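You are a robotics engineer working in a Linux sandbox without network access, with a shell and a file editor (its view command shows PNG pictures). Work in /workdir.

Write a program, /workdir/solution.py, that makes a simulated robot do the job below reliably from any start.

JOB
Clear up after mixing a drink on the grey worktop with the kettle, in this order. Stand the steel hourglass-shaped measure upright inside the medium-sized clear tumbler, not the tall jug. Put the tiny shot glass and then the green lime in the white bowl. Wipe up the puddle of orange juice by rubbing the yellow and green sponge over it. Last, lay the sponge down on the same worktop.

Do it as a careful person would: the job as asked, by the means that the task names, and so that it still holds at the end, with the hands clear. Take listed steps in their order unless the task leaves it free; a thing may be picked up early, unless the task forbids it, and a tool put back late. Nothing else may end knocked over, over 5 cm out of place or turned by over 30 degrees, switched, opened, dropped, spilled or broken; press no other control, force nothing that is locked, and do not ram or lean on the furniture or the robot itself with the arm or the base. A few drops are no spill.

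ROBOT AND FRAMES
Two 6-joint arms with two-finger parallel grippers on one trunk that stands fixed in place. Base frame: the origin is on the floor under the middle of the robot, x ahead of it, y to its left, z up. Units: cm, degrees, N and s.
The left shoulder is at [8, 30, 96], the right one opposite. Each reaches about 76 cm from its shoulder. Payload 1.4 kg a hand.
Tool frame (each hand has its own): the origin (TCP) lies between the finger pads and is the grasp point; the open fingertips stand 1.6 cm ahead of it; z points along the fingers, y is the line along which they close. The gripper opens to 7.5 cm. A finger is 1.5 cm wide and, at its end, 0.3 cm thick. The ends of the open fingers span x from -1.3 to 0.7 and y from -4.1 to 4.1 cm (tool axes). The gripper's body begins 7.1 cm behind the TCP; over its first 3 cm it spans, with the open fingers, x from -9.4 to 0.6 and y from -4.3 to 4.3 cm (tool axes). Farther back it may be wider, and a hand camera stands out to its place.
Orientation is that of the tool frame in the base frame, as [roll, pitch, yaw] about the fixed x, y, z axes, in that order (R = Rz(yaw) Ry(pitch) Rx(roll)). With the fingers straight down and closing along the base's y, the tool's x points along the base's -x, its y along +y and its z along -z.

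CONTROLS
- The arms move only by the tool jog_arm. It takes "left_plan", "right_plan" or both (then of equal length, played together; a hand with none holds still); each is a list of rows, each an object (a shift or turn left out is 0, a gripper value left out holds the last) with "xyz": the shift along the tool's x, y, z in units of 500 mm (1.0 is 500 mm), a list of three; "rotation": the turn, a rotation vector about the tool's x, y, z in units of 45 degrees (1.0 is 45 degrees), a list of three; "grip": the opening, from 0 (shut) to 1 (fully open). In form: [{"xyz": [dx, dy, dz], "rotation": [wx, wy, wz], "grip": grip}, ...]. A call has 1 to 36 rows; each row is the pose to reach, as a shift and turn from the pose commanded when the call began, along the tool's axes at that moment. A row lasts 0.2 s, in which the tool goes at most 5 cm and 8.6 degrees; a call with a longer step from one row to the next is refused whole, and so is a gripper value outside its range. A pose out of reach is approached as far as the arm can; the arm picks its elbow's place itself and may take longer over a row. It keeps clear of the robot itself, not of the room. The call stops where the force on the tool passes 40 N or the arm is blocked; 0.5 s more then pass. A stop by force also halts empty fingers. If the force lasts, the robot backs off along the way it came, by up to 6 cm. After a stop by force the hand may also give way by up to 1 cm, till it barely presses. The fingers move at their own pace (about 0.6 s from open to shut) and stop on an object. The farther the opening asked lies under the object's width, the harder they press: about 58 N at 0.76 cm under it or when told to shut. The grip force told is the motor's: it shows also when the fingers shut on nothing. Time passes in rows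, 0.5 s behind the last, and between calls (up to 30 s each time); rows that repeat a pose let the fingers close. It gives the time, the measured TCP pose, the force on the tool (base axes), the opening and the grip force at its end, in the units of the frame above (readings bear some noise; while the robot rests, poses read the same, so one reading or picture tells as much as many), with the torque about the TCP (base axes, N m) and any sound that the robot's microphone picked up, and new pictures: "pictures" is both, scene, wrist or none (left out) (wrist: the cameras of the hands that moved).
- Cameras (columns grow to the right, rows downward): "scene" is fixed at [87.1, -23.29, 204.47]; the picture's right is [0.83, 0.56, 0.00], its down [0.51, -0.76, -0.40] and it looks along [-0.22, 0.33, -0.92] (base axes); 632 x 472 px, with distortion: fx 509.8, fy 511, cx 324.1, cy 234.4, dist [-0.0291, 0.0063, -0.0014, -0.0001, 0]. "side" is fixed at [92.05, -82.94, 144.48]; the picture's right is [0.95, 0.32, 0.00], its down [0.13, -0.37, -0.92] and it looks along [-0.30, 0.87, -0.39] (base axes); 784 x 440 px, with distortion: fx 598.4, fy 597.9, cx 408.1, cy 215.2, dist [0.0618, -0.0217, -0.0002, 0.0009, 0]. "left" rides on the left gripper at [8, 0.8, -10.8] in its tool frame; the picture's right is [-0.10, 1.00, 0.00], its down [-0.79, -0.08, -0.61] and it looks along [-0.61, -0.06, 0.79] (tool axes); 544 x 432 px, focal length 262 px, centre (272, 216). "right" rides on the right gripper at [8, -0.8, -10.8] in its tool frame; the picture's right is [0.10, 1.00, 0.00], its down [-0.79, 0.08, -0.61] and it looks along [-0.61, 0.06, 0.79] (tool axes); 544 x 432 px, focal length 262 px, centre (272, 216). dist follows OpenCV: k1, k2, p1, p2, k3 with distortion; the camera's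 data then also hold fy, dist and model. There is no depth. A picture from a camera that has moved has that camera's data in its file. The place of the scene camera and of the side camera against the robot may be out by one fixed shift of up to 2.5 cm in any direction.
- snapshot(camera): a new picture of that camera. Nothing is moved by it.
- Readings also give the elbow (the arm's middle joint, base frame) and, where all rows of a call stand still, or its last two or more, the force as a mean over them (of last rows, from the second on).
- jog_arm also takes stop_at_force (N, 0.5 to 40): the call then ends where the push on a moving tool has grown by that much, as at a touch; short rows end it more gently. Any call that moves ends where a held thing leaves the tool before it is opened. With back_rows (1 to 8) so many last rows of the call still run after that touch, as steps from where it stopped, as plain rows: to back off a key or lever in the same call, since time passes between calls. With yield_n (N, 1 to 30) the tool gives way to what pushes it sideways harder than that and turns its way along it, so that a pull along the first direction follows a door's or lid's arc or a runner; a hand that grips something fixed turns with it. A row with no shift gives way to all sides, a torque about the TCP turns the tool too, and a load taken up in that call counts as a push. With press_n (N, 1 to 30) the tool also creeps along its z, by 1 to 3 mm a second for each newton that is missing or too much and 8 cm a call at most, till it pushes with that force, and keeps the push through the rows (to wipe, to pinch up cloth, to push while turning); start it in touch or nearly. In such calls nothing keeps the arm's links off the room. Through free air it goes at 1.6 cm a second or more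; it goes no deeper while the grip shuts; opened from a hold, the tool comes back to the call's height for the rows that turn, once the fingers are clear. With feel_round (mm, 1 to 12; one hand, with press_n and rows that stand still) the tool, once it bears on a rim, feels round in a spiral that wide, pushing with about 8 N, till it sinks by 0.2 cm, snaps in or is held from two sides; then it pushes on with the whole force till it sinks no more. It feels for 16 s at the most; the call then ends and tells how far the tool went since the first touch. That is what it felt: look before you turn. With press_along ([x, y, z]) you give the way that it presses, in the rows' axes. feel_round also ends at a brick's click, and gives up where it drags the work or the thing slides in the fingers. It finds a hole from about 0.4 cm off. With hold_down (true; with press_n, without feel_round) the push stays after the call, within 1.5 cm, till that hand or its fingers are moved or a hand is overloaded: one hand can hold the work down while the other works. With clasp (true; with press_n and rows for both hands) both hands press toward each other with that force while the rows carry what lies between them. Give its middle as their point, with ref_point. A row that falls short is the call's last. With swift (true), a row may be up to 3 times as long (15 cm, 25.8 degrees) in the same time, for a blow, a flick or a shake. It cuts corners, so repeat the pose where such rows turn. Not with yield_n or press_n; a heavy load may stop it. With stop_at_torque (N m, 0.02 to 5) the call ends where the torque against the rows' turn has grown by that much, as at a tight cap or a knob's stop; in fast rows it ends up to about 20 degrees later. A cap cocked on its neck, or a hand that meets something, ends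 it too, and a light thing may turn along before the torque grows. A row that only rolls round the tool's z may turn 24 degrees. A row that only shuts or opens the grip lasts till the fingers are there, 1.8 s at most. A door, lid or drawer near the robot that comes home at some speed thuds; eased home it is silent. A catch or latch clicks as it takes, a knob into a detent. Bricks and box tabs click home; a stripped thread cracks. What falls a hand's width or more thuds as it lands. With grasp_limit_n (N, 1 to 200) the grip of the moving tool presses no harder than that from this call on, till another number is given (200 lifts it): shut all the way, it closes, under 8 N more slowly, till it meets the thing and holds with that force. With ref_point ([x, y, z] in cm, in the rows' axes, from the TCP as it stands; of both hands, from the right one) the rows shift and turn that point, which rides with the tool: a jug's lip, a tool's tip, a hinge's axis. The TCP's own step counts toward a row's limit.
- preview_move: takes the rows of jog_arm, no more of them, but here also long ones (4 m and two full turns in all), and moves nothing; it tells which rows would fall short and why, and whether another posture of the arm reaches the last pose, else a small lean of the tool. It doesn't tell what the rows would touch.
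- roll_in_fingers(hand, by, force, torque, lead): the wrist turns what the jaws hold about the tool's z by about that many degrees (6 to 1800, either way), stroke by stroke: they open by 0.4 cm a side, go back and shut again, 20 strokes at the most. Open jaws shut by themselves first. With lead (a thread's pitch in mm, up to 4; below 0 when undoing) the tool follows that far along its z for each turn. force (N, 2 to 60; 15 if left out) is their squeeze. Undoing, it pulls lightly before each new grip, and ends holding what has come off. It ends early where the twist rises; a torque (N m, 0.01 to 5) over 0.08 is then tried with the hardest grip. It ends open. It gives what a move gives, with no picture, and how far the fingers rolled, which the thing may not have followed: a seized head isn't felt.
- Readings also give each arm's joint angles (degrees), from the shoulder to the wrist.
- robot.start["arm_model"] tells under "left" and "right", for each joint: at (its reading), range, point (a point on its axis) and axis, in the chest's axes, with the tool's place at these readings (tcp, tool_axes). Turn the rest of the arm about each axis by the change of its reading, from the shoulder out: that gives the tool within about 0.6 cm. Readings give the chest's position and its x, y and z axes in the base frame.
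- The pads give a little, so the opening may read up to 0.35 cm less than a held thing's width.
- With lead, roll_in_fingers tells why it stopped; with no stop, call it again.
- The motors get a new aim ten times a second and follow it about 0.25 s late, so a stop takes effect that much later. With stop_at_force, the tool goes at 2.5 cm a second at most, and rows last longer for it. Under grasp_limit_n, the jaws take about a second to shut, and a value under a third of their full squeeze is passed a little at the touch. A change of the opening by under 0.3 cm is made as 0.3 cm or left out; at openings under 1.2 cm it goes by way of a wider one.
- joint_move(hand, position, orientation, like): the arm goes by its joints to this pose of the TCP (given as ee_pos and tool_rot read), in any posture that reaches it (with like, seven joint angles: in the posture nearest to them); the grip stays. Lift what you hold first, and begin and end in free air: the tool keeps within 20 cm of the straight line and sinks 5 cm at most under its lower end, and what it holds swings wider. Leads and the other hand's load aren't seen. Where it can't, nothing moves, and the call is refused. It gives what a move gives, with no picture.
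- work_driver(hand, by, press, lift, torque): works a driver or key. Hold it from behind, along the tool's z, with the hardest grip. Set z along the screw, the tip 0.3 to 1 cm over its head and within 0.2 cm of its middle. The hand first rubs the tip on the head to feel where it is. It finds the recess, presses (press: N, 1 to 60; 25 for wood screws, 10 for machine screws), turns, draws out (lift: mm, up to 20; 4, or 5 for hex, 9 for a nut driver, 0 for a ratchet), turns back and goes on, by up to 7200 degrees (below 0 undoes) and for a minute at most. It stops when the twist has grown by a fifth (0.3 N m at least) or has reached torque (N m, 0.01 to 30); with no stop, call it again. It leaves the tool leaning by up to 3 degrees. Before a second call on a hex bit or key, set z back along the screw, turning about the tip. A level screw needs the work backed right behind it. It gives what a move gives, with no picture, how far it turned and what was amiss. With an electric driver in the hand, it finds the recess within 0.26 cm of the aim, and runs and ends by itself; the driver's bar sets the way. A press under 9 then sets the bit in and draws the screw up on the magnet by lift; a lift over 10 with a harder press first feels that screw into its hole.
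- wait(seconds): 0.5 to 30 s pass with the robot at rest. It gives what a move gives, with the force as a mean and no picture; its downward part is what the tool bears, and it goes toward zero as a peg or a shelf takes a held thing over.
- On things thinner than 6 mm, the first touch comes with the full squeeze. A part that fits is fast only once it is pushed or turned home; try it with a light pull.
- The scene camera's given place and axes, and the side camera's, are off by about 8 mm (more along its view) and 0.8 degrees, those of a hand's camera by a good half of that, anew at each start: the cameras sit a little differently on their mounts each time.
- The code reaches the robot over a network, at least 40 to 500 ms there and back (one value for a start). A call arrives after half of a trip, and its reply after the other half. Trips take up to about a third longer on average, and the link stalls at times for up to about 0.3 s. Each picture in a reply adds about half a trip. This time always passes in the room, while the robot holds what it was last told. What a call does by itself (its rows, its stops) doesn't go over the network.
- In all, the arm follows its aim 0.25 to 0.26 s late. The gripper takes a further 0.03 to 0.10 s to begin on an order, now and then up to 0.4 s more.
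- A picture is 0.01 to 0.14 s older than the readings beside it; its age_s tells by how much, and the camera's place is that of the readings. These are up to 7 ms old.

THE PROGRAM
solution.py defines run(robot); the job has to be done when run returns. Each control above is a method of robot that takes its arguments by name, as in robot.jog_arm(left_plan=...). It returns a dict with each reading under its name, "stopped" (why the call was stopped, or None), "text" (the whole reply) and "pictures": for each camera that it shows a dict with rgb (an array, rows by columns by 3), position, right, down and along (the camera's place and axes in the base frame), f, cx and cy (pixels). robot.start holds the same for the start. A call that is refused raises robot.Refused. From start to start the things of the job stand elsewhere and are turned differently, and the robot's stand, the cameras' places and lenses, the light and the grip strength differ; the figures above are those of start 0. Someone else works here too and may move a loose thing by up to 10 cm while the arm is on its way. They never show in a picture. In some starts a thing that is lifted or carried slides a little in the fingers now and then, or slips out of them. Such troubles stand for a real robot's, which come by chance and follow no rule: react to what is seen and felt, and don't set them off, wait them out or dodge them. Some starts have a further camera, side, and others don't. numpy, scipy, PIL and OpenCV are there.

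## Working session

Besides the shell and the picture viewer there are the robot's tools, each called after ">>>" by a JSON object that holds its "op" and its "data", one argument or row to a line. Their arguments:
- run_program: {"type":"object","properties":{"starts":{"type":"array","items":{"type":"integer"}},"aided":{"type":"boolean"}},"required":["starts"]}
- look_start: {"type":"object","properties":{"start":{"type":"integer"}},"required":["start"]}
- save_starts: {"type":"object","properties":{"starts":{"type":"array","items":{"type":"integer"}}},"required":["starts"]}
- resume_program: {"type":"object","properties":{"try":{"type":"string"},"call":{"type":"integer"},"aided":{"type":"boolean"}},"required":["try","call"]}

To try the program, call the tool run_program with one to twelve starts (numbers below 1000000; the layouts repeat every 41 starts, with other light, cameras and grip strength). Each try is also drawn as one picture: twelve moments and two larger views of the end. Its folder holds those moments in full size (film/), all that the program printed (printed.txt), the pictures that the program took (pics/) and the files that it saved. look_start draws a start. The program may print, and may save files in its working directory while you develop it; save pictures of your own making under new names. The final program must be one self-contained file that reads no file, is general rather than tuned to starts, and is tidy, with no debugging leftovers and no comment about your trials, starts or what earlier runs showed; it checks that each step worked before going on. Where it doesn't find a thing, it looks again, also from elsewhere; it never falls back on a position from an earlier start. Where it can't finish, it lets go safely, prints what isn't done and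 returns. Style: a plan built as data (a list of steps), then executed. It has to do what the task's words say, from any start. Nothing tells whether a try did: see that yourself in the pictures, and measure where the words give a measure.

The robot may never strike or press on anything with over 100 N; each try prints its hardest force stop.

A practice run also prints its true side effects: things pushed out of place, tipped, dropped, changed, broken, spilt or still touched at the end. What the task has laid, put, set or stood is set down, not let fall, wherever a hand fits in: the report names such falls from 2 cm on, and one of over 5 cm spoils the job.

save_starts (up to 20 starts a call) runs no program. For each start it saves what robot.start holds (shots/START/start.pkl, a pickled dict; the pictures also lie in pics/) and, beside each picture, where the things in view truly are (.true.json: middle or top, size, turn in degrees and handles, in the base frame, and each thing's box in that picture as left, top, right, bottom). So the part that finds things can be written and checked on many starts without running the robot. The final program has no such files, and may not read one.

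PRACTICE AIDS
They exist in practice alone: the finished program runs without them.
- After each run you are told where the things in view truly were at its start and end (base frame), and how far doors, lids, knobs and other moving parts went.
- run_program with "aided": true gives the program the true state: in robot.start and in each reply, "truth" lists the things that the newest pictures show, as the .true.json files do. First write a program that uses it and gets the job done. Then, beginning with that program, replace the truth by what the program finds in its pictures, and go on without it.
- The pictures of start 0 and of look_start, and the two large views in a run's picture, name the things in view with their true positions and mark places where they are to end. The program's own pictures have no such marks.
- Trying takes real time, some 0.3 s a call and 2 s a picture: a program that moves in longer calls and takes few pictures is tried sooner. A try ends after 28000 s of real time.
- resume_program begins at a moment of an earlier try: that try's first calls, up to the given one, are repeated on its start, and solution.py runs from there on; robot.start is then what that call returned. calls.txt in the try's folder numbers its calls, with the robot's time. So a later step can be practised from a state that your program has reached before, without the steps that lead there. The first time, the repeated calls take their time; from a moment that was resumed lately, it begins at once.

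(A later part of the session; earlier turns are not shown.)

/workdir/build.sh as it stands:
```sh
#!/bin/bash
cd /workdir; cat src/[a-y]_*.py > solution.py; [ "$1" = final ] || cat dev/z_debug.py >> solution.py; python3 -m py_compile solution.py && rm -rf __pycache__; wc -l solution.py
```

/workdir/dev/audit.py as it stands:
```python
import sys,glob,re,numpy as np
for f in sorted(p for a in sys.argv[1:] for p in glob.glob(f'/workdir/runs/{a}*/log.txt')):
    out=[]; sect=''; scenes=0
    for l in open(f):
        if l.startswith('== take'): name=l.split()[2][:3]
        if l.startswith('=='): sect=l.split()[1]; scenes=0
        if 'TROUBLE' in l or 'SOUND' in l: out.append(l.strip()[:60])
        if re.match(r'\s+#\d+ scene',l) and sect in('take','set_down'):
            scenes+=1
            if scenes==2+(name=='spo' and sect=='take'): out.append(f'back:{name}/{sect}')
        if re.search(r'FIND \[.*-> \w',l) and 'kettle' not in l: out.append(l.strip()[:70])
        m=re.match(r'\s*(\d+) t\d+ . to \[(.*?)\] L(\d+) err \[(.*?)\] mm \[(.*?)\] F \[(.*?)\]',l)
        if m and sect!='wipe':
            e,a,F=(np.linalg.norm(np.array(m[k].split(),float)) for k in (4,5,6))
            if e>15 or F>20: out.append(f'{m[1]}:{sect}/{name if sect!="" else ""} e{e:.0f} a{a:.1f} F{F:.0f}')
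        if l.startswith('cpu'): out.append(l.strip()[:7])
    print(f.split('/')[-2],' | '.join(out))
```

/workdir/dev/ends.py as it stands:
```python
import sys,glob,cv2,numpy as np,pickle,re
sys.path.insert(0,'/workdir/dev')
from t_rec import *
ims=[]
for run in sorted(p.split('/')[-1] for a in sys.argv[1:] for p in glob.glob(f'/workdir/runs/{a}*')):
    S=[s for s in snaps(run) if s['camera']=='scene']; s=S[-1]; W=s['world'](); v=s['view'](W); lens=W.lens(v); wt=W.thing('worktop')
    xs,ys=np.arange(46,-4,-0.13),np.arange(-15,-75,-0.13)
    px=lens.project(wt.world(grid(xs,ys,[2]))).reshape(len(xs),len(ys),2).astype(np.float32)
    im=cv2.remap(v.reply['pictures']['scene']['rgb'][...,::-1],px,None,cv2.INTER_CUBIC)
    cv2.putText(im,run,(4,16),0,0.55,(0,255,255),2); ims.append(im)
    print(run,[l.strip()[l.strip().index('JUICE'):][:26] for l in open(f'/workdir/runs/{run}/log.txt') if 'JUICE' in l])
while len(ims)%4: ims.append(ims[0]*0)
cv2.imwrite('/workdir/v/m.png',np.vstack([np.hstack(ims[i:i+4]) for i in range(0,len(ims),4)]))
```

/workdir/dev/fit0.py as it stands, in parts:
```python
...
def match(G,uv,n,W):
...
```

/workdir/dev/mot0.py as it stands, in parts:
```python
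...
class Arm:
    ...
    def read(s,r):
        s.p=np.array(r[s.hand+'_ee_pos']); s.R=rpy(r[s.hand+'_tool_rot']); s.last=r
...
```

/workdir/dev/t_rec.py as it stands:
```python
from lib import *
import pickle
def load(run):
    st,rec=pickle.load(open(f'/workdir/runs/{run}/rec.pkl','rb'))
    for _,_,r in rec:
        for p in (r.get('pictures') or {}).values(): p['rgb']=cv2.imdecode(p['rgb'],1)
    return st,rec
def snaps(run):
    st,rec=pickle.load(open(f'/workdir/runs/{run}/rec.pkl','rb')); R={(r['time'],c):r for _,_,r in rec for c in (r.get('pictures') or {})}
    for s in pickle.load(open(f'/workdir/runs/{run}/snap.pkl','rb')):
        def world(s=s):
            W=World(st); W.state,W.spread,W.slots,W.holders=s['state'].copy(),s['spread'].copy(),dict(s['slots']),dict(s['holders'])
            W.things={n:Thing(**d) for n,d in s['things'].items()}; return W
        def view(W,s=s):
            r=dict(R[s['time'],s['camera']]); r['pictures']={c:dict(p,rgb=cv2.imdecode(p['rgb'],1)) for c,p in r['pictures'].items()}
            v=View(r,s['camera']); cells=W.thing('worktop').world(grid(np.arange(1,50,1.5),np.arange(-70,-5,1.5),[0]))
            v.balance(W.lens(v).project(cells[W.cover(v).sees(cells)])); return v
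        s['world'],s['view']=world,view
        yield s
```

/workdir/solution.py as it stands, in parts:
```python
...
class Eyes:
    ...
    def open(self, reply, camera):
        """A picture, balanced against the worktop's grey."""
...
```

>>> {"op": "run_program", "data": {
  "starts": [109,110,111,112,113,114,115,116,117,118,119,120]
}}

```text
start 109: the program ran to its end; ended at 282 s after 127 calls; force stops 0; side effects: none; picture: runs/031_start109/film.png
truly, at the start (base frame, cm): spirit measure middle [55.5, 21.8, 95.4], turned 29.0 degrees; tumbler top [61.5, 8.5, 92.5], turned 96.0 degrees; shot glass middle [51.8, 3.6, 94.0], turned 58.0 degrees; cereal bowl middle [58.7, -13.8, 94.4], turned -92.0 degrees; lime middle [40.9, 6.8, 93.4]; sponge middle [39.5, -17.4, 92.6]; left wet bar worktop top [65.8, 8.1, 91.0], turned -90.0 degrees; mug middle [48.0, 33.0, 95.7], turned -160.0 degrees; kettle switch middle [61.3, 25.3, 94.8], turned to 0.0 degrees (shut 0.0, open 14.0); top wet bar drawer middle [59.5, 13.8, 78.7], slid to 0.0 (shut 0.0, open 47.5); whisky tumbler middle [61.5, 8.5, 95.4], turned 96.0 degrees; second wet bar drawer middle [59.5, 13.8, 64.1], slid to 0.0 (shut 0.0, open 47.5); kettle base middle [71.0, 30.8, 92.1], turned -90.0 degrees; kettle middle [71.0, 27.7, 102.4], turned -90.0 degrees
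truly, at the end (base frame, cm): spirit measure middle [62.0, 8.2, 96.9], turned 19.0 degrees; tumbler top [61.5, 8.5, 92.5], turned 96.0 degrees; shot glass middle [61.0, -13.6, 94.9], turned 54.0 degrees; cereal bowl middle [59.0, -13.8, 94.4], turned -90.0 degrees; lime middle [56.4, -13.4, 94.5]; sponge middle [43.7, -21.3, 92.6]; left wet bar worktop top [65.8, 8.1, 91.0], turned -90.0 degrees; mug middle [48.0, 33.0, 95.7], turned -160.0 degrees; kettle switch middle [61.3, 25.3, 94.8], turned to 0.0 degrees (shut 0.0, open 14.0); kettle lid middle [71.1, 30.5, 112.5], turned to -0.0 degrees (shut 0.0, open 82.0); whisky tumbler middle [61.5, 8.5, 95.4], turned 96.0 degrees
truly, parts that move: kettle switch turns from 0 (shut) to 14 (open) degrees: 0 at the start, 0 to 0 on the way, 0 at the end; top wet bar drawer slides from 0 (shut) to 475 (open) mm: 0 at the start, 0 to 0 on the way, 0 at the end; second wet bar drawer slides from 0 (shut) to 475 (open) mm: 0 at the start, 0 to 0 on the way, 0 at the end; kettle lid turns from 0 (shut) to 82 (open) degrees: -0 at the start, -0 to -0 on the way, -0 at the end

start 110: the program ran to its end; ended at 294 s after 124 calls; force stops 0; side effects: none; picture: runs/031_start110/film.png
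truly, at the start (base frame, cm): spirit measure middle [51.3, 23.6, 95.4], turned -133.0 degrees; tumbler top [66.0, 10.0, 92.5], turned -51.0 degrees; shot glass middle [49.8, 8.1, 94.0], turned -152.0 degrees; cereal bowl middle [58.5, -11.4, 94.4], turned -86.0 degrees; lime middle [39.2, 16.2, 93.4]; sponge middle [40.3, -20.0, 92.6]; left wet bar worktop top [65.8, 13.1, 91.0], turned -90.0 degrees; mug middle [48.0, 38.0, 95.7], turned -160.0 degrees; kettle switch middle [61.3, 30.3, 94.8], turned to 0.0 degrees (shut 0.0, open 14.0); top wet bar drawer middle [59.5, 18.8, 78.7], slid to 0.0 (shut 0.0, open 47.5); kettle base middle [71.0, 35.8, 92.1], turned -90.0 degrees; second wet bar drawer middle [59.5, 18.8, 64.1], slid to 0.0 (shut 0.0, open 47.5); kettle middle [71.0, 32.7, 102.4], turned -90.0 degrees
truly, at the end (base frame, cm): spirit measure middle [66.1, 9.9, 96.9], turned -144.0 degrees; tumbler top [66.0, 10.0, 92.5], turned -51.0 degrees; shot glass middle [57.2, -12.9, 94.9], turned -175.0 degrees; cereal bowl middle [58.5, -11.4, 94.4], turned -86.0 degrees; lime middle [60.0, -9.1, 94.7]; sponge middle [43.9, -16.5, 92.6]; left wet bar worktop top [65.8, 13.1, 91.0], turned -90.0 degrees; mug middle [48.0, 38.0, 95.7], turned -160.0 degrees; kettle switch middle [61.3, 30.3, 94.8], turned to 0.0 degrees (shut 0.0, open 14.0); kettle lid middle [71.1, 35.5, 112.5], turned to -0.0 degrees (shut 0.0, open 82.0)
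truly, parts that move: kettle switch turns from 0 (shut) to 14 (open) degrees: 0 at the start, 0 to 0 on the way, 0 at the end; top wet bar drawer slides from 0 (shut) to 475 (open) mm: 0 at the start, 0 to 0 on the way, 0 at the end; second wet bar drawer slides from 0 (shut) to 475 (open) mm: 0 at the start, 0 to 0 on the way, 0 at the end; kettle lid turns from 0 (shut) to 82 (open) degrees: -0 at the start, -0 to -0 on the way, -0 at the end

start 111: the program ran to its end; ended at 299 s after 121 calls; force stops 0; side effects: none; picture: runs/031_start111/film.png
truly, at the start (base frame, cm): spirit measure middle [46.6, 13.7, 95.4], turned -94.0 degrees; tumbler top [66.2, 17.1, 92.5], turned 114.0 degrees; shot glass middle [56.1, 12.5, 94.0], turned -72.0 degrees; cereal bowl middle [59.0, -5.0, 94.4], turned 0.0 degrees; lime middle [38.8, 24.5, 93.4]; sponge middle [46.5, -18.7, 92.6]; left wet bar worktop top [65.8, 18.1, 91.0], turned -90.0 degrees; mug middle [48.0, 43.0, 95.7], turned -160.0 degrees; kettle switch middle [61.3, 35.3, 94.8], turned to 0.0 degrees (shut 0.0, open 14.0); top wet bar drawer middle [59.5, 23.8, 78.7], slid to 0.0 (shut 0.0, open 47.5); second wet bar drawer middle [59.5, 23.8, 64.1], slid to 0.0 (shut 0.0, open 47.5); kettle base middle [71.0, 40.8, 92.1], turned -90.0 degrees; whisky tumbler middle [66.2, 17.1, 95.4], turned 114.0 degrees; kettle middle [71.0, 37.7, 102.4], turned -90.0 degrees
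truly, at the end (base frame, cm): spirit measure middle [66.2, 16.7, 96.9], turned -85.0 degrees; tumbler top [66.2, 17.1, 92.5], turned 114.0 degrees; shot glass middle [57.9, -3.8, 94.8], turned -96.0 degrees; cereal bowl middle [59.2, -5.1, 94.4], turned -1.0 degrees; lime middle [61.3, -6.8, 94.5]; sponge middle [44.0, -10.3, 92.6]; left wet bar worktop top [65.8, 18.1, 91.0], turned -90.0 degrees; mug middle [48.0, 43.0, 95.7], turned -160.0 degrees; kettle switch middle [61.3, 35.3, 94.8], turned to 0.0 degrees (shut 0.0, open 14.0)
truly, parts that move: kettle switch turns from 0 (shut) to 14 (open) degrees: 0 at the start, 0 to 0 on the way, 0 at the end; top wet bar drawer slides from 0 (shut) to 475 (open) mm: 0 at the start, 0 to 0 on the way, 0 at the end; second wet bar drawer slides from 0 (shut) to 475 (open) mm: 0 at the start, 0 to 0 on the way, 0 at the end; kettle lid turns from 0 (shut) to 82 (open) degrees: -0 at the start, -0 to -0 on the way, -0 at the end

start 112: the program ran to its end; ended at 282 s after 127 calls; force stops 0; side effects: none; picture: runs/031_start112/film.png
truly, at the start (base frame, cm): spirit measure middle [49.3, 14.8, 95.4], turned 5.0 degrees; tumbler top [69.3, 5.1, 92.5], turned -15.0 degrees; shot glass middle [56.0, 2.6, 94.0], turned 169.0 degrees; cereal bowl middle [65.1, -15.7, 94.4], turned 122.0 degrees; lime middle [43.5, 3.5, 93.4]; sponge middle [43.9, -16.8, 92.6]; left wet bar worktop top [70.8, 8.1, 91.0], turned -90.0 degrees; mug middle [53.0, 33.0, 95.7], turned -160.0 degrees; kettle switch middle [66.3, 25.3, 94.8], turned to 0.0 degrees (shut 0.0, open 14.0); top wet bar drawer middle [64.5, 13.8, 78.7], slid to 0.0 (shut 0.0, open 47.5)
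truly, at the end (base frame, cm): spirit measure middle [69.5, 4.8, 96.9], turned 6.0 degrees; tumbler top [69.3, 5.1, 92.5], turned -15.0 degrees; shot glass middle [63.4, -16.2, 94.8], turned 132.0 degrees; cereal bowl middle [65.1, -15.7, 94.4], turned 122.0 degrees; lime middle [68.0, -15.6, 94.7]; sponge middle [49.3, -21.3, 92.6]; left wet bar worktop top [70.8, 8.1, 91.0], turned -90.0 degrees; mug middle [53.0, 33.0, 95.7], turned -160.0 degrees; kettle switch middle [66.3, 25.3, 94.8], turned to 0.0 degrees (shut 0.0, open 14.0)
truly, parts that move: kettle switch turns from 0 (shut) to 14 (open) degrees: 0 at the start, 0 to 0 on the way, 0 at the end; top wet bar drawer slides from 0 (shut) to 475 (open) mm: 0 at the start, 0 to 0 on the way, 0 at the end; kettle lid turns from 0 (shut) to 82 (open) degrees: -0 at the start, -0 to -0 on the way, -0 at the end; second wet bar drawer slides from 0 (shut) to 475 (open) mm: 0 at the start, 0 to 0 on the way, 0 at the end

start 113: the program ran to its end; ended at 275 s after 125 calls; force stops 0; side effects: none; picture: runs/031_start113/film.png
truly, at the start (base frame, cm): spirit measure middle [52.7, 29.8, 95.4], turned -42.0 degrees; tumbler top [67.1, 15.1, 92.5], turned -83.0 degrees; shot glass middle [51.6, 22.0, 94.0], turned 134.0 degrees; cereal bowl middle [58.0, -4.2, 94.4], turned 172.0 degrees; lime middle [42.3, 15.3, 93.4]; sponge middle [41.6, -13.8, 92.6]; left wet bar worktop top [65.8, 18.1, 91.0], turned -90.0 degrees; mug middle [48.0, 43.0, 95.7], turned -160.0 degrees; kettle switch middle [61.3, 35.3, 94.8], turned to 0.0 degrees (shut 0.0, open 14.0)
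truly, at the end (base frame, cm): spirit measure middle [67.1, 14.9, 96.9], turned -52.0 degrees; tumbler top [67.1, 15.1, 92.5], turned -82.0 degrees; shot glass middle [56.0, -4.4, 94.9], turned 111.0 degrees; cereal bowl middle [58.0, -4.2, 94.4], turned 171.0 degrees; lime middle [60.5, -3.3, 94.8]; sponge middle [43.9, -10.9, 92.6]; left wet bar worktop top [65.8, 18.1, 91.0], turned -90.0 degrees; mug middle [48.0, 43.0, 95.7], turned -160.0 degrees; kettle switch middle [61.3, 35.3, 94.8], turned to 0.0 degrees (shut 0.0, open 14.0); kettle lid middle [71.1, 40.5, 112.5], turned to -0.0 degrees (shut 0.0, open 82.0)
truly, parts that move: kettle switch turns from 0 (shut) to 14 (open) degrees: 0 at the start, 0 to 0 on the way, 0 at the end; top wet bar drawer slides from 0 (shut) to 475 (open) mm: 0 at the start, 0 to 0 on the way, 0 at the end; kettle lid turns from 0 (shut) to 82 (open) degrees: -0 at the start, -0 to -0 on the way, -0 at the end; second wet bar drawer slides from 0 (shut) to 475 (open) mm: 0 at the start, 0 to 0 on the way, 0 at the end

start 114: the program ran to its end; ended at 267 s after 129 calls; force stops 0; side effects: none; picture: runs/031_start114/film.png
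truly, at the start (base frame, cm): spirit measure middle [54.5, 14.9, 95.4], turned -23.0 degrees; tumbler top [70.3, 9.4, 92.5], turned 138.0 degrees; shot glass middle [56.2, 3.9, 94.0], turned 118.0 degrees; cereal bowl middle [59.0, -15.0, 94.4], turned 0.0 degrees; lime middle [40.3, 4.3, 93.4]; sponge middle [42.5, -22.8, 92.6]; left wet bar worktop top [65.8, 8.1, 91.0], turned -90.0 degrees; mug middle [48.0, 33.0, 95.7], turned -160.0 degrees; kettle switch middle [61.3, 25.3, 94.8], turned to 0.0 degrees (shut 0.0, open 14.0); top wet bar drawer middle [59.5, 13.8, 78.7], slid to 0.0 (shut 0.0, open 47.5); second wet bar drawer middle [59.5, 13.8, 64.1], slid to 0.0 (shut 0.0, open 47.5); kettle base middle [71.0, 30.8, 92.1], turned -90.0 degrees; kettle middle [71.0, 27.7, 102.4], turned -90.0 degrees; whisky tumbler middle [70.3, 9.4, 95.4], turned 138.0 degrees
truly, at the end (base frame, cm): spirit measure middle [70.5, 9.2, 96.9], turned -21.0 degrees; tumbler top [70.3, 9.4, 92.5], turned 138.0 degrees; shot glass middle [57.0, -15.0, 94.9], turned 82.0 degrees; cereal bowl middle [59.0, -15.0, 94.4], turned 0.0 degrees; lime middle [61.6, -14.7, 94.5]; sponge middle [44.1, -21.1, 92.6]; left wet bar worktop top [65.8, 8.1, 91.0], turned -90.0 degrees; mug middle [48.0, 33.0, 95.7], turned -160.0 degrees; kettle switch middle [61.3, 25.3, 94.8], turned to 0.0 degrees (shut 0.0, open 14.0); kettle lid middle [71.1, 30.5, 112.5], turned to -0.0 degrees (shut 0.0, open 82.0)
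truly, parts that move: kettle switch turns from 0 (shut) to 14 (open) degrees: 0 at the start, 0 to 0 on the way, 0 at the end; top wet bar drawer slides from 0 (shut) to 475 (open) mm: 0 at the start, 0 to 0 on the way, 0 at the end; second wet bar drawer slides from 0 (shut) to 475 (open) mm: 0 at the start, 0 to 0 on the way, 0 at the end; kettle lid turns from 0 (shut) to 82 (open) degrees: -0 at the start, -0 to -0 on the way, -0 at the end

start 115: the program ran to its end; ended at 320 s after 120 calls; force stops 0; side effects: none; picture: runs/031_start115/film.png
truly, at the start (base frame, cm): spirit measure middle [39.4, 23.8, 95.4], turned -74.0 degrees; tumbler top [50.3, 23.7, 92.5], turned 58.0 degrees; shot glass middle [61.1, 13.2, 94.0], turned 17.0 degrees; cereal bowl middle [59.7, -6.4, 94.4], turned 34.0 degrees; lime middle [40.6, 14.8, 93.4]; sponge middle [41.9, -12.5, 92.6]; left wet bar worktop top [65.8, 18.1, 91.0], turned -90.0 degrees; mug middle [48.0, 43.0, 95.7], turned -160.0 degrees; whisky tumbler middle [50.3, 23.7, 95.4], turned 58.0 degrees; kettle switch middle [61.3, 35.3, 94.8], turned to 0.0 degrees (shut 0.0, open 14.0); top wet bar drawer middle [59.5, 23.8, 78.7], slid to 0.0 (shut 0.0, open 47.5); second wet bar drawer middle [59.5, 23.8, 64.1], slid to 0.0 (shut 0.0, open 47.5); kettle base middle [71.0, 40.8, 92.1], turned -90.0 degrees; kettle middle [71.0, 37.7, 102.4], turned -90.0 degrees
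truly, at the end (base frame, cm): spirit measure middle [50.2, 23.5, 96.9], turned -75.0 degrees; tumbler top [50.3, 23.7, 92.5], turned 58.0 degrees; shot glass middle [57.8, -6.5, 94.9], turned -6.0 degrees; cereal bowl middle [59.8, -6.3, 94.4], turned 32.0 degrees; lime middle [62.3, -5.6, 94.4]; sponge middle [44.0, -11.2, 92.6]; left wet bar worktop top [65.8, 18.1, 91.0], turned -90.0 degrees; whisky tumbler middle [50.3, 23.7, 95.4], turned 58.0 degrees; mug middle [48.0, 43.0, 95.7], turned -160.0 degrees; kettle switch middle [61.3, 35.3, 94.8], turned to 0.0 degrees (shut 0.0, open 14.0)
truly, parts that move: kettle switch turns from 0 (shut) to 14 (open) degrees: 0 at the start, 0 to 0 on the way, 0 at the end; top wet bar drawer slides from 0 (shut) to 475 (open) mm: 0 at the start, 0 to 0 on the way, 0 at the end; second wet bar drawer slides from 0 (shut) to 475 (open) mm: 0 at the start, 0 to 0 on the way, 0 at the end; kettle lid turns from 0 (shut) to 82 (open) degrees: -0 at the start, -0 to -0 on the way, -0 at the end

start 116: the program ran to its end; ended at 303 s after 139 calls; force stops 0; side effects: none; picture: runs/031_start116/film.png
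truly, at the start (base frame, cm): spirit measure middle [51.9, 15.5, 95.4], turned -39.0 degrees; tumbler top [74.9, 5.6, 92.5], turned 7.0 degrees; shot glass middle [55.6, -0.6, 94.0], turned 78.0 degrees; cereal bowl middle [64.0, -20.0, 94.4], turned 0.0 degrees; lime middle [47.5, 3.0, 93.4]; sponge middle [49.9, -30.0, 92.6]; left wet bar worktop top [70.8, 3.1, 91.0], turned -90.0 degrees; mug middle [53.0, 28.0, 95.7], turned -160.0 degrees; kettle switch middle [66.3, 20.3, 94.8], turned to 0.0 degrees (shut 0.0, open 14.0); top wet bar drawer middle [64.5, 8.8, 78.7], slid to 0.0 (shut 0.0, open 47.5)
truly, at the end (base frame, cm): spirit measure middle [75.0, 5.4, 96.9], turned -39.0 degrees; tumbler top [74.9, 5.6, 92.5], turned 7.0 degrees; shot glass middle [62.1, -20.3, 94.9], turned 65.0 degrees; cereal bowl middle [64.0, -20.0, 94.4], turned 0.0 degrees; lime middle [66.7, -19.9, 94.5]; sponge middle [48.9, -26.0, 92.6]; left wet bar worktop top [70.8, 3.1, 91.0], turned -90.0 degrees; mug middle [53.0, 28.0, 95.7], turned -160.0 degrees; kettle switch middle [66.3, 20.3, 94.8], turned to 0.0 degrees (shut 0.0, open 14.0)
truly, parts that move: kettle switch turns from 0 (shut) to 14 (open) degrees: 0 at the start, 0 to 0 on the way, 0 at the end; top wet bar drawer slides from 0 (shut) to 475 (open) mm: 0 at the start, 0 to 0 on the way, 0 at the end; kettle lid turns from 0 (shut) to 82 (open) degrees: -0 at the start, -0 to -0 on the way, -0 at the end; second wet bar drawer slides from 0 (shut) to 475 (open) mm: 0 at the start, 0 to 0 on the way, 0 at the end
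put the shot glass in the bowl: the shot glass is not where it was

start 117: the program ran to its end; ended at 268 s after 131 calls; force stops 0; side effects: none; picture: runs/031_start117/film.png
truly, at the start (base frame, cm): spirit measure middle [45.4, 23.1, 95.4], turned -99.0 degrees; tumbler top [70.5, 8.0, 92.5], turned -68.0 degrees; shot glass middle [54.2, 7.9, 94.0], turned -100.0 degrees; cereal bowl middle [59.0, -15.0, 94.4], turned 0.0 degrees; lime middle [38.3, 12.6, 93.4]; sponge middle [44.1, -21.7, 92.6]; left wet bar worktop top [65.8, 8.1, 91.0], turned -90.0 degrees; mug middle [48.0, 33.0, 95.7], turned -160.0 degrees; kettle switch middle [61.3, 25.3, 94.8], turned to 0.0 degrees (shut 0.0, open 14.0); top wet bar drawer middle [59.5, 13.8, 78.7], slid to 0.0 (shut 0.0, open 47.5); second wet bar drawer middle [59.5, 13.8, 64.1], slid to 0.0 (shut 0.0, open 47.5); kettle base middle [71.0, 30.8, 92.1], turned -90.0 degrees; kettle middle [71.0, 27.7, 102.4], turned -90.0 degrees; whisky tumbler middle [70.5, 8.0, 95.4], turned -68.0 degrees
truly, at the end (base frame, cm): spirit measure middle [70.7, 8.0, 96.9], turned -117.0 degrees; tumbler top [70.5, 8.0, 92.5], turned -68.0 degrees; shot glass middle [61.0, -15.1, 94.9], turned -124.0 degrees; cereal bowl middle [59.0, -15.0, 94.4], turned 0.0 degrees; lime middle [56.2, -15.3, 94.9]; sponge middle [43.8, -21.2, 92.6]; left wet bar worktop top [65.8, 8.1, 91.0], turned -90.0 degrees; mug middle [48.0, 33.0, 95.7], turned -160.0 degrees; kettle switch middle [61.3, 25.3, 94.8], turned to 0.0 degrees (shut 0.0, open 14.0); kettle lid middle [71.1, 30.5, 112.5], turned to -0.0 degrees (shut 0.0, open 82.0)
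truly, parts that move: kettle switch turns from 0 (shut) to 14 (open) degrees: 0 at the start, 0 to 0 on the way, 0 at the end; top wet bar drawer slides from 0 (shut) to 475 (open) mm: 0 at the start, 0 to 0 on the way, 0 at the end; second wet bar drawer slides from 0 (shut) to 475 (open) mm: 0 at the start, 0 to 0 on the way, 0 at the end; kettle lid turns from 0 (shut) to 82 (open) degrees: -0 at the start, -0 to -0 on the way, -0 at the end

start 118: the program ran to its end; ended at 292 s after 128 calls; force stops 0; side effects: none; picture: runs/031_start118/film.png
truly, at the start (base frame, cm): spirit measure middle [37.9, 24.5, 95.4], turned 119.0 degrees; tumbler top [67.4, 16.4, 92.5], turned -145.0 degrees; shot glass middle [48.8, 19.9, 94.0], turned 78.0 degrees; cereal bowl middle [59.0, -5.0, 94.4], turned 0.0 degrees; lime middle [39.9, 13.8, 93.4]; sponge middle [39.6, -16.4, 92.6]; mug middle [48.0, 43.0, 95.7], turned -160.0 degrees; kettle switch middle [61.3, 35.3, 94.8], turned to 0.0 degrees (shut 0.0, open 14.0); top wet bar drawer middle [59.5, 23.8, 78.7], slid to 0.0 (shut 0.0, open 47.5); second wet bar drawer middle [59.5, 23.8, 64.1], slid to 0.0 (shut 0.0, open 47.5); kettle base middle [71.0, 40.8, 92.1], turned -90.0 degrees; kettle middle [71.0, 37.7, 102.4], turned -90.0 degrees; whisky tumbler middle [67.4, 16.4, 95.4], turned -145.0 degrees
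truly, at the end (base frame, cm): spirit measure middle [67.5, 16.6, 96.9], turned 130.0 degrees; tumbler top [67.4, 16.4, 92.5], turned -144.0 degrees; shot glass middle [60.9, -4.7, 95.2], turned 30.0 degrees; cereal bowl middle [59.0, -5.0, 94.4], turned 0.0 degrees; lime middle [56.5, -5.8, 94.5]; sponge middle [44.0, -10.9, 92.6]; left wet bar worktop top [65.8, 18.1, 91.0], turned -90.0 degrees; mug middle [48.0, 43.0, 95.7], turned -160.0 degrees; kettle switch middle [61.3, 35.3, 94.8], turned to 0.0 degrees (shut 0.0, open 14.0)
truly, parts that move: kettle switch turns from 0 (shut) to 14 (open) degrees: 0 at the start, 0 to 0 on the way, 0 at the end; top wet bar drawer slides from 0 (shut) to 475 (open) mm: 0 at the start, 0 to 0 on the way, 0 at the end; second wet bar drawer slides from 0 (shut) to 475 (open) mm: 0 at the start, 0 to 0 on the way, 0 at the end; kettle lid turns from 0 (shut) to 82 (open) degrees: -0 at the start, -0 to -0 on the way, -0 at the end

start 119: the program ran to its end; ended at 274 s after 129 calls; force stops 0; side effects: none; picture: runs/031_start119/film.png
truly, at the start (base frame, cm): spirit measure middle [54.8, 22.0, 95.4], turned -47.0 degrees; tumbler top [71.6, 5.9, 92.5], turned 49.0 degrees; shot glass middle [61.0, 1.3, 94.0], turned -134.0 degrees; cereal bowl middle [64.0, -15.0, 94.4], turned 0.0 degrees; lime middle [48.9, 6.8, 93.4]; sponge middle [47.5, -19.3, 92.6]; left wet bar worktop top [70.8, 8.1, 91.0], turned -90.0 degrees; mug middle [53.0, 33.0, 95.7], turned -160.0 degrees; kettle switch middle [66.3, 25.3, 94.8], turned to 0.0 degrees (shut 0.0, open 14.0); top wet bar drawer middle [64.5, 13.8, 78.7], slid to 0.0 (shut 0.0, open 47.5)
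truly, at the end (base frame, cm): spirit measure middle [71.5, 6.1, 96.9], turned -56.0 degrees; tumbler top [71.6, 5.9, 92.5], turned 49.0 degrees; shot glass middle [62.0, -14.9, 94.9], turned -158.0 degrees; cereal bowl middle [64.0, -15.0, 94.4], turned 0.0 degrees; lime middle [66.8, -15.0, 94.9]; sponge middle [49.0, -20.9, 92.6]; left wet bar worktop top [70.8, 8.1, 91.0], turned -90.0 degrees; mug middle [53.0, 33.0, 95.7], turned -160.0 degrees; kettle switch middle [66.3, 25.3, 94.8], turned to 0.0 degrees (shut 0.0, open 14.0)
truly, parts that move: kettle switch turns from 0 (shut) to 14 (open) degrees: 0 at the start, 0 to 0 on the way, 0 at the end; top wet bar drawer slides from 0 (shut) to 475 (open) mm: 0 at the start, 0 to 0 on the way, 0 at the end; kettle lid turns from 0 (shut) to 82 (open) degrees: -0 at the start, -0 to -0 on the way, -0 at the end; second wet bar drawer slides from 0 (shut) to 475 (open) mm: 0 at the start, 0 to 0 on the way, 0 at the end

start 120: the program ran to its end; ended at 288 s after 125 calls; force stops 0; side effects: none; picture: runs/031_start120/film.png
truly, at the start (base frame, cm): spirit measure middle [53.0, 25.4, 95.4], turned 176.0 degrees; tumbler top [54.8, 16.3, 92.5], turned 14.0 degrees; shot glass middle [66.4, 7.2, 94.0], turned 102.0 degrees; cereal bowl middle [59.0, -10.0, 94.4], turned 0.0 degrees; lime middle [39.3, 14.4, 93.4]; sponge middle [44.9, -15.3, 92.6]; left wet bar worktop top [65.8, 13.1, 91.0], turned -90.0 degrees; mug middle [48.0, 38.0, 95.7], turned -160.0 degrees; whisky tumbler middle [54.8, 16.3, 95.4], turned 14.0 degrees; top wet bar drawer middle [59.5, 18.8, 78.7], slid to 0.0 (shut 0.0, open 47.5); kettle switch middle [61.3, 30.3, 94.8], turned to 0.0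 degrees (shut 0.0, open 14.0); second wet bar drawer middle [59.5, 18.8, 64.1], slid to 0.0 (shut 0.0, open 47.5); kettle base middle [71.0, 35.8, 92.1], turned -90.0 degrees; kettle middle [71.0, 32.7, 102.4], turned -90.0 degrees
truly, at the end (base frame, cm): spirit measure middle [55.4, 16.0, 96.9], turned 158.0 degrees; tumbler top [54.8, 16.3, 92.5], turned 14.0 degrees; shot glass middle [57.9, -11.7, 94.9], turned 56.0 degrees; cereal bowl middle [59.0, -10.0, 94.4], turned 0.0 degrees; lime middle [61.4, -8.6, 94.8]; sponge middle [43.7, -16.1, 92.6]; left wet bar worktop top [65.8, 13.1, 91.0], turned -90.0 degrees; mug middle [48.0, 38.0, 95.7], turned -160.0 degrees; whisky tumbler middle [54.8, 16.3, 95.4], turned 14.0 degrees; kettle switch middle [61.3, 30.3, 94.8], turned to 0.0 degrees (shut 0.0, open 14.0); kettle lid middle [71.1, 35.5, 112.5], turned to -0.0 degrees (shut 0.0, open 82.0)
truly, parts that move: top wet bar drawer slides from 0 (shut) to 475 (open) mm: 0 at the start, 0 to 0 on the way, 0 at the end; kettle switch turns from 0 (shut) to 14 (open) degrees: 0 at the start, 0 to 0 on the way, 0 at the end; second wet bar drawer slides from 0 (shut) to 475 (open) mm: 0 at the start, 0 to 0 on the way, 0 at the end; kettle lid turns from 0 (shut) to 82 (open) degrees: -0 at the start, -0 to -0 on the way, -0 at the end
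```

```bash
cd /workdir; python3 dev/audit.py 031_; python3 dev/ends.py 031_; sed -n '/== take shot/,/== take lime/p' runs/031_start118/log.txt | cut -c1-190
```

```text
031_start109 cpu 38.
031_start110 cpu 51.
031_start111 cpu 68.
031_start112 back:sho/take | 84:set_down/lim e16 a2.3 F8 | cpu 56.
031_start113 cpu 39.
031_start114 back:mea/set_down | cpu 42.
031_start115 cpu 52.
031_start116 back:sho/take | !! TROUBLE the shot glass is not where it was | #23 scene FIND ['shot glass', 'bowl', 'shot glass'] -> sho[57.2 -7.6 9 | cpu 53.
031_start117 back:mea/set_down | 57:take/sho e15 a2.1 F7 | cpu 44.
031_start118 back:mea/set_down | cpu 60.
031_start119 cpu 51.
031_start120 cpu 49.
031_start109 ['JUICE seen 0.99 wet 0']
031_start110 ['JUICE seen 1.00 wet 0']
031_start111 ['JUICE seen 1.00 wet 0']
031_start112 ['JUICE seen 1.00 wet 0']
031_start113 ['JUICE seen 0.92 wet 0']
031_start114 ['JUICE seen 1.00 wet 0']
031_start115 ['JUICE seen 1.00 wet 0']
031_start116 ['JUICE seen 0.99 wet 0']
031_start117 ['JUICE seen 1.00 wet 0']
031_start118 ['JUICE seen 1.00 wet 0']
031_start119 ['JUICE seen 1.00 wet 0']
031_start120 ['JUICE seen 1.00 wet 0']
== take shot glass 
 45 t130 r to [47.1 17.9 101.2] L55 err [0.3 0.0 -0.1] mm [-0.1 -0.2 0.0] F [-4.0 -4.5 -2.3] gap 6.8 
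  #18 scene pud76 spo75 bow82 wor84 mea85 tum77 
  #19 right mea23 tum64 sho60  J[0.9 0.8 -2.4 -0.2 -0.0 -0.2]
 48 t134 r to [48.3 19.5 98.5] L55 err [2.1 0.0 0.6] mm [0.3 -0.4 -0.2] F [-4.8 -6.3 -2.1] gap 6.8 
  #20 right mea32 tum69 sho53  J[0.7 0.8 -2.6 -0.1 -0.1 -0.3]
 50 t136 r to [48.8 20.2 95.5] L55 err [-0.2 -0.8 -2.2] mm [-0.3 0.0 0.2] F [0.3 -1.3 1.9] gap 6.8 
 51 grip 35 {'grip': 0.0} gaps 4.97 4.52 0.1 32.6 
 52 t141 r to [47.4 18.1 100.7] L52 err [-1.3 -3.0 -14.5] mm [-1.8 1.6 -0.1] F [4.1 5.7 0.9] gap 4.52 
  #21 right sho58 lim69 mea27 tum62  J[0.9 0.9 -2.4 -0.2 -0.1 -0.2] held [3.3 0.0 2.3][-46.9 -0.1 -32.9]
== set_down  
 54 t146 r to [60.7 -4.6 103.8] L54 err [-0.7 -0.4 -8.2] mm [-0.2 0.9 -0.0] F [6.4 5.1 2.3] gap 4.52 
  #22 scene pud75 lim75 wor84 mea80 tum77 
  #23 right sho52 bow70 wor74 mea15 tum70  J[1.2 1.1 -2.3 -0.2 0.1 -0.2] held [3.2 0.0 2.3][-46.3 -0.1 -33.8]
 57 t151 r to [60.7 -4.7 103.8] L54 err [-1.2 0.8 4.7] mm [0.2 -0.2 0.4] F [-7.7 -2.7 -4.8] gap 4.52 
  #24 right sho49 bow74 wor74 mea14 tum70  J[1.4 1.1 -2.2 -0.2 0.2 -0.2] held [3.7 0.0 1.9][-51.4 -0.1 -25.4]
 59 t154 r to [60.8 -4.7 104.0] L59 err [-0.7 0.6 -0.8] mm [0.2 0.2 0.0] F [8.2 4.1 1.8] gap 4.52 
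 60 t156 r to [60.8 -4.7 98.7] L60 err [-0.0 -0.2 3.0] mm [0.1 -0.4 -0.3] F [-5.7 -3.1 0.0] gap 4.52 
 61 t157 r to [60.8 -4.7 97.4] L60 err [-0.5 -0.4 3.5] mm [0.0 -0.4 -0.1] F [1.8 1.3 1.3] gap 4.52 
 62 t158 r to [60.8 -4.7 97.4] L60 err [-0.5 0.1 0.7] mm [-0.0 -0.3 -0.1] F [-0.9 -1.3 1.5] gap 4.52 
 63 t159 r to [60.8 -4.7 96.1] L59 err [0.2 0.4 1.2] mm [-0.2 0.2 0.1] F [-0.5 -0.5 1.5] gap 4.52 
 64 grip  {'grip': 0.72} gaps 4.97 5.42 0.1 0.1 
 65 t162 r to [58.4 -5.0 101.9] L61 err [2.2 1.3 1.5] mm [0.2 -0.5 0.0] F [2.4 -0.1 -0.2] gap 5.42 
== survey
 66 t166 r to [27.7 -29.8 110.9] L47 err [-0.5 0.5 4.7] mm [0.0 -1.2 0.2] F [0.0 2.2 1.5] gap 5.42 
  #25 scene pud75 wor84 lim75 spo76 bow82 mea81 tum78 sho78  sho>[60.2 -4.8 91.9]
== take lime 
```

View /workdir/v/m.png

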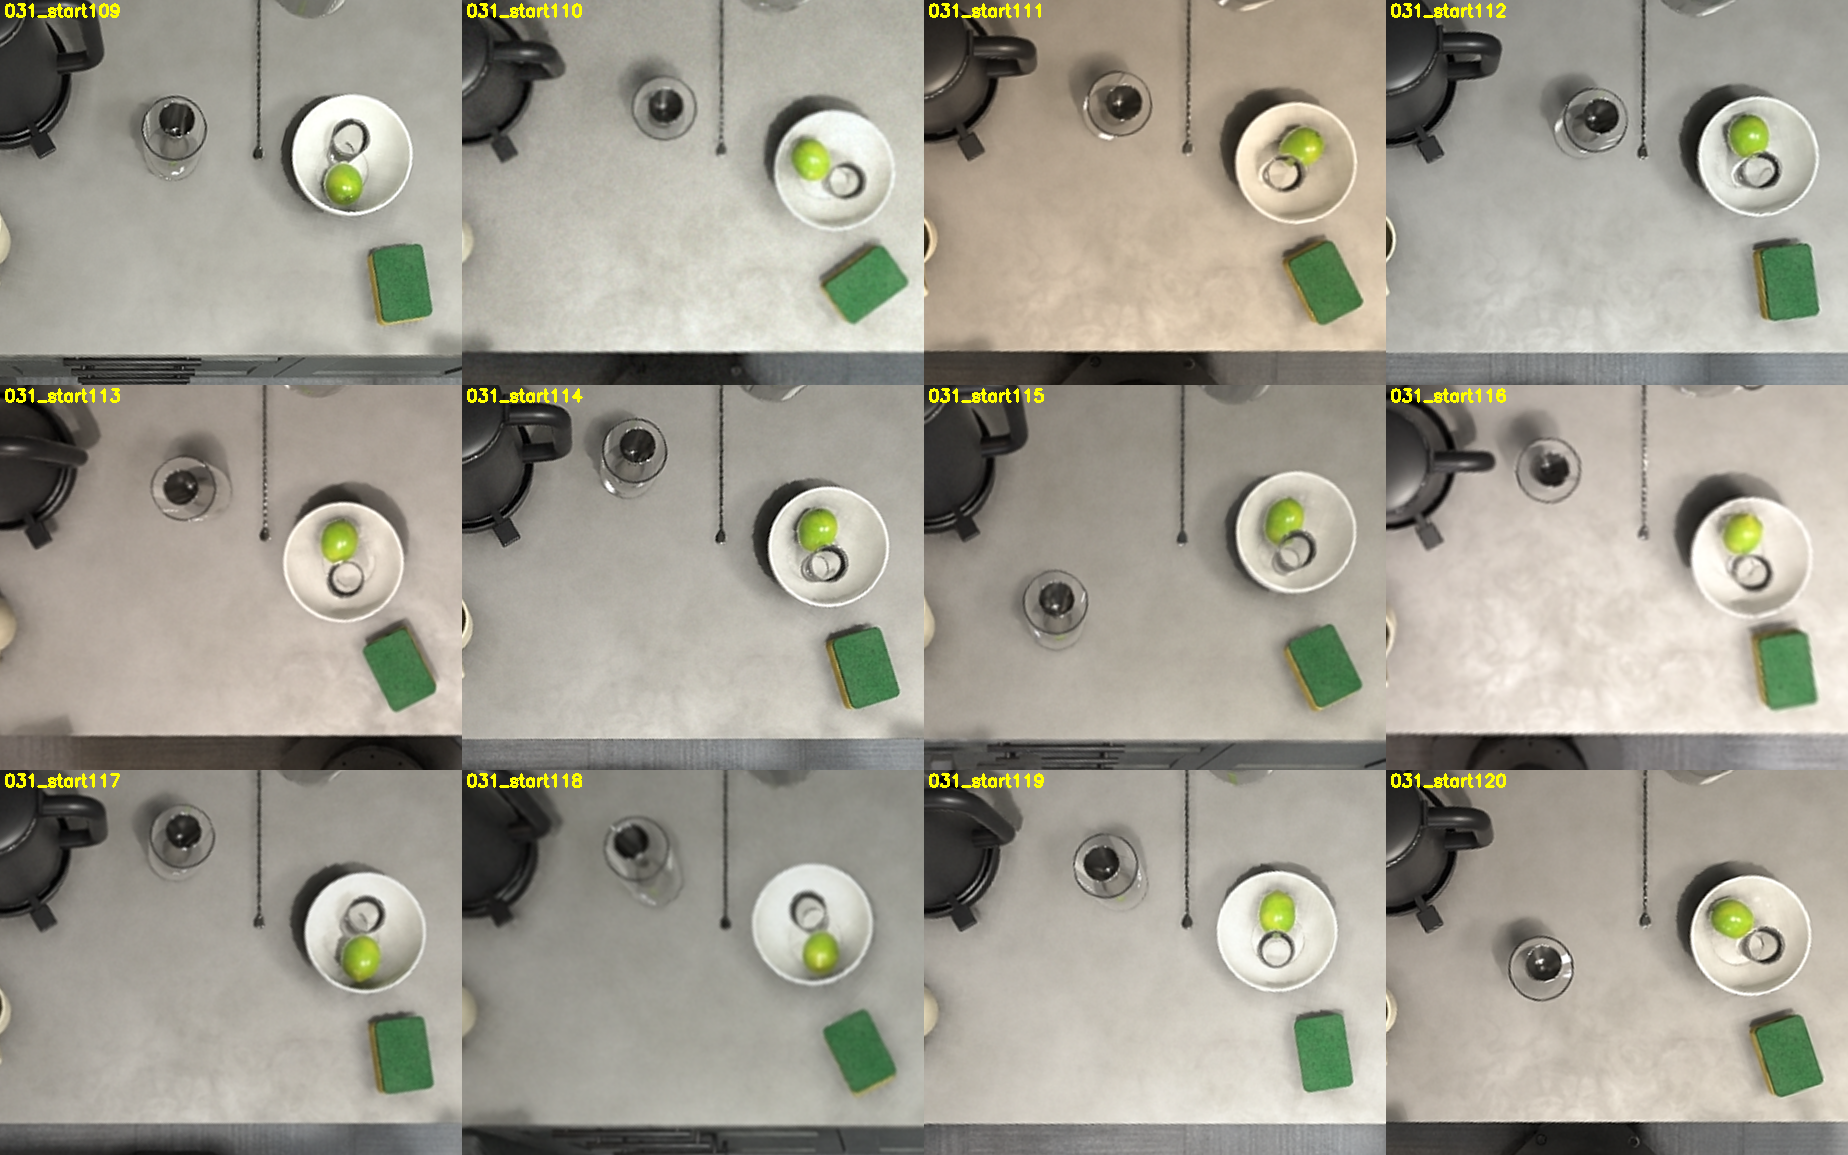

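```bash
cd /workdir; ./build.sh final; grep -nE "truth|open\(|pickle|import |print\(|TODO|debug|practice|trial" solution.py; echo; grep -nE "#|\"\"\"" solution.py | grep -iE "\bstarts?\b|\bruns?\b|\btry\b|\btries\b|earlier" ; awk 'length>120' solution.py | wc -l; grep -nE "^(class|def|# -)" solution.py | awk -F: '{printf "%s ", $2}' | cut -c1-1800; python3 - <<'E'
import re
s=open('/workdir/solution.py').read()
print(); print(len(re.findall(r'\n\n\n\n',s)), [m.group(0)[-40:] for m in re.finditer(r'[^\n]\n\n?(?:def|class|@)[^\n]*',s) if not re.match(r'[^\n]\n(def|class)',m.group(0))][:10])
E
md5sum solution.py; cp solution.py /tmp/final_a.py
```

```text
1962 solution.py
8:import copy
9:from dataclasses import dataclass, field, replace
10:from functools import lru_cache
12:import cv2
13:import numpy as np
14:from scipy.spatial.transform import Rotation
934:    def open(self, reply, camera):
1030:        trial = copy.deepcopy(self.world)
1031:        trial.put(thing, doubt, trial.holders.get(thing.name))
1032:        score = sum(trial.track(view, thing.name, cover, **options) or 0 for view, cover in zip(views, covers))
1033:        return score, trial.thing(thing.name)
1602:        return self.eyes.open(self.reply, camera)
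1898:                print(f"{step.words}: {trouble}")
1910:                print(f"The {hand} hand stays where it is: {trouble}")
1962:            print("Not done:", step.words)

543:        """The `free` cells, some way apart, that have darkened since an earlier picture; the most darkened first."""
880:        """Try the outline on a grid along the three ways in which it is least certain, up to a `ceiling`."""
966:        """Track what a hand holds. If that shows poorly, try it slid down and swung in the fingers."""
1005:        """Search pictures for a thing on its side, where the first of them has darkened since `earlier`.
1151:    slant: float = 0.0                       # of the load at the start of its way down
1280:        """The best way to bring what a hand holds to the goal, if possible `near` an earlier choice."""
1344:        """Poses between which the joints can go straight, from start to end, clear of everything."""
1885:        """Do a step and check it, with fresh tries after troubles. Returns whether it is done."""
0
# ------------------------------------------------------------------------------------------ shapes class Trouble(Exception) def unit(v) def turn(vector) def turn_of(matrix) def apply(matrices, vectors) def attitude(heading, lean, roll=0.0) def compass(angle) def bearing(v) def round_angles(count) def grid(*axes) def tool_pose(reply, hand) # -------------------------------------------------------------------------------------- kinematics class Kinematics # ---------------------------------------------------------------------------------------- pictures class Lens def sample(image, pixels) def blur(image, sigma) def disc(radius) class View # ------------------------------------------------------------------------------------------ things class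 Thing def toppled(name, point, yaw) def section(name) def sponge_border(eye) def lime_border(eye) def round_edges(name, eye) def finger_outline(gap) def hand_balls(gap) def hand_hulls(gap) # ------------------------------------------------------------------------- finding things from above class Overhead def find_worktop(view, lens) # -------------------------------------------------------------------------------- what the robot knows class Cover class World def outline_normals(lens, edges) class OutlineFit class Eyes def radius(name) def apart(points, other) def within(point, container) # ---------------------------------------------------------------------------------------- planning class Grip class Goal class Move def leaned(axes, angle) def seen_from(thing, place, axes) class Planner # ------------------------------------------------------------------------------------------- moving class Arm # -------------------------------------------------------------------------------------------- goals def in_tumbler(job) def at_side_of_

0 ['s\n\nclass Kinematics:', 's\n\nclass Lens:', 's\n\n@dataclass', 'e\n\nclass Overhead:', 's\n\nclass Cover:', 'g\n\n@dataclass(frozen=True)', 'g\n\nclass Arm:', 's\n\ndef in_tumbler(job):', 'b\n\nclass Job:', 'n\n\ndef all_found(job, name):']
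bc346225f70523cd68e1bf804514c4f1  solution.py
```

```bash
cd /workdir; md5sum solution.py /tmp/final_a.py; wc -l solution.py; grep -n "trial\|def open\|\.open(" solution.py; ls; cat build.sh
```

```text
bc346225f70523cd68e1bf804514c4f1  solution.py
bc346225f70523cd68e1bf804514c4f1  /tmp/final_a.py
1962 solution.py
934:    def open(self, reply, camera):
1030:        trial = copy.deepcopy(self.world)
1031:        trial.put(thing, doubt, trial.holders.get(thing.name))
1032:        score = sum(trial.track(view, thing.name, cover, **options) or 0 for view, cover in zip(views, covers))
1033:        return score, trial.thing(thing.name)
1112:    def opening(self):
1602:        return self.eyes.open(self.reply, camera)
build.sh
dev
pics
runs
shots
solution.py
src
start0
v
#!/bin/bash
cd /workdir; cat src/[a-y]_*.py > solution.py; [ "$1" = final ] || cat dev/z_debug.py >> solution.py; python3 -m py_compile solution.py && rm -rf __pycache__; wc -l solution.py
```

```bash
cd /workdir; sed -n 925,945p solution.py; sed -n 1022,1036p solution.py; sed -n 1596,1604p solution.py; grep -n "\.open\b" solution.py dev/z_debug.py
```

```text
    FOUND = {"bowl": 0.3, "kettle": 0.2, "mug": 0.4, "tumbler": 0.3, "shot glass": 0.5, "measure": 0.55}
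    ORDER = ("puddle", "lime", "sponge", "bowl", "kettle", "mug", "tumbler", "shot glass", "measure")
    HOMES = {"measure": "tumbler", "shot glass": "bowl", "lime": "bowl"}

    def __init__(self, world):
        self.world = world
        self.guessed = set()                 # round things that no hand camera has borne out yet
        self.shunned = {name: [] for name in self.FOUND}      # where they were guessed to be in vain

    def open(self, reply, camera):
        """A picture, balanced against the worktop's grey."""
        world, view = self.world, View(reply, camera)
        if camera != "scene":
            world.renew((camera, "play"), world.SPREADS["play"])
            world.loosen((camera, "joints"), 0.05)
        if "worktop" not in world.things:
            view.balance(view.lens.project(grid(np.arange(50, 80), np.arange(-25, 25), [TOP])))
            corner, yaw = find_worktop(view, view.lens)
            world.put(Thing("worktop", corner, turn(UP * yaw)), 3.0)
        cells = world.thing("worktop").world(grid(np.arange(3, 52, 1.5), np.arange(-70, -5, 1.5), [0]))
        view.balance(world.lens(view).project(cells[world.cover(view).sees(cells)]))
                for point in points[:3] for yaw in round_angles(18)]
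        fits = [fit for fit in fits if room(fit[1].middle) > 1.2]
        score, thing = max(fits, key=lambda fit: fit[0], default=(0, None))
        if score > max(upright, 0.3):
            world.put(thing, 0.3)

    def try_out(self, thing, doubt, views, covers, **options):
        """The sum of the scores that pictures would give a thing near this pose, and its pose then."""
        trial = copy.deepcopy(self.world)
        trial.put(thing, doubt, trial.holders.get(thing.name))
        score = sum(trial.track(view, thing.name, cover, **options) or 0 for view, cover in zip(views, covers))
        return score, trial.thing(thing.name)

    def guess(self, thing, doubt):
        self.world.put(thing, doubt)

    # ---- looking

    def view(self, camera):
        self.arms[camera if camera in HANDS else "left"].jog(
            [{"xyz": [0, 0, 0]}], pictures="wrist" if camera in HANDS else "scene")
        return self.eyes.open(self.reply, camera)

    def look(self, camera):
solution.py:1602:        return self.eyes.open(self.reply, camera)
```

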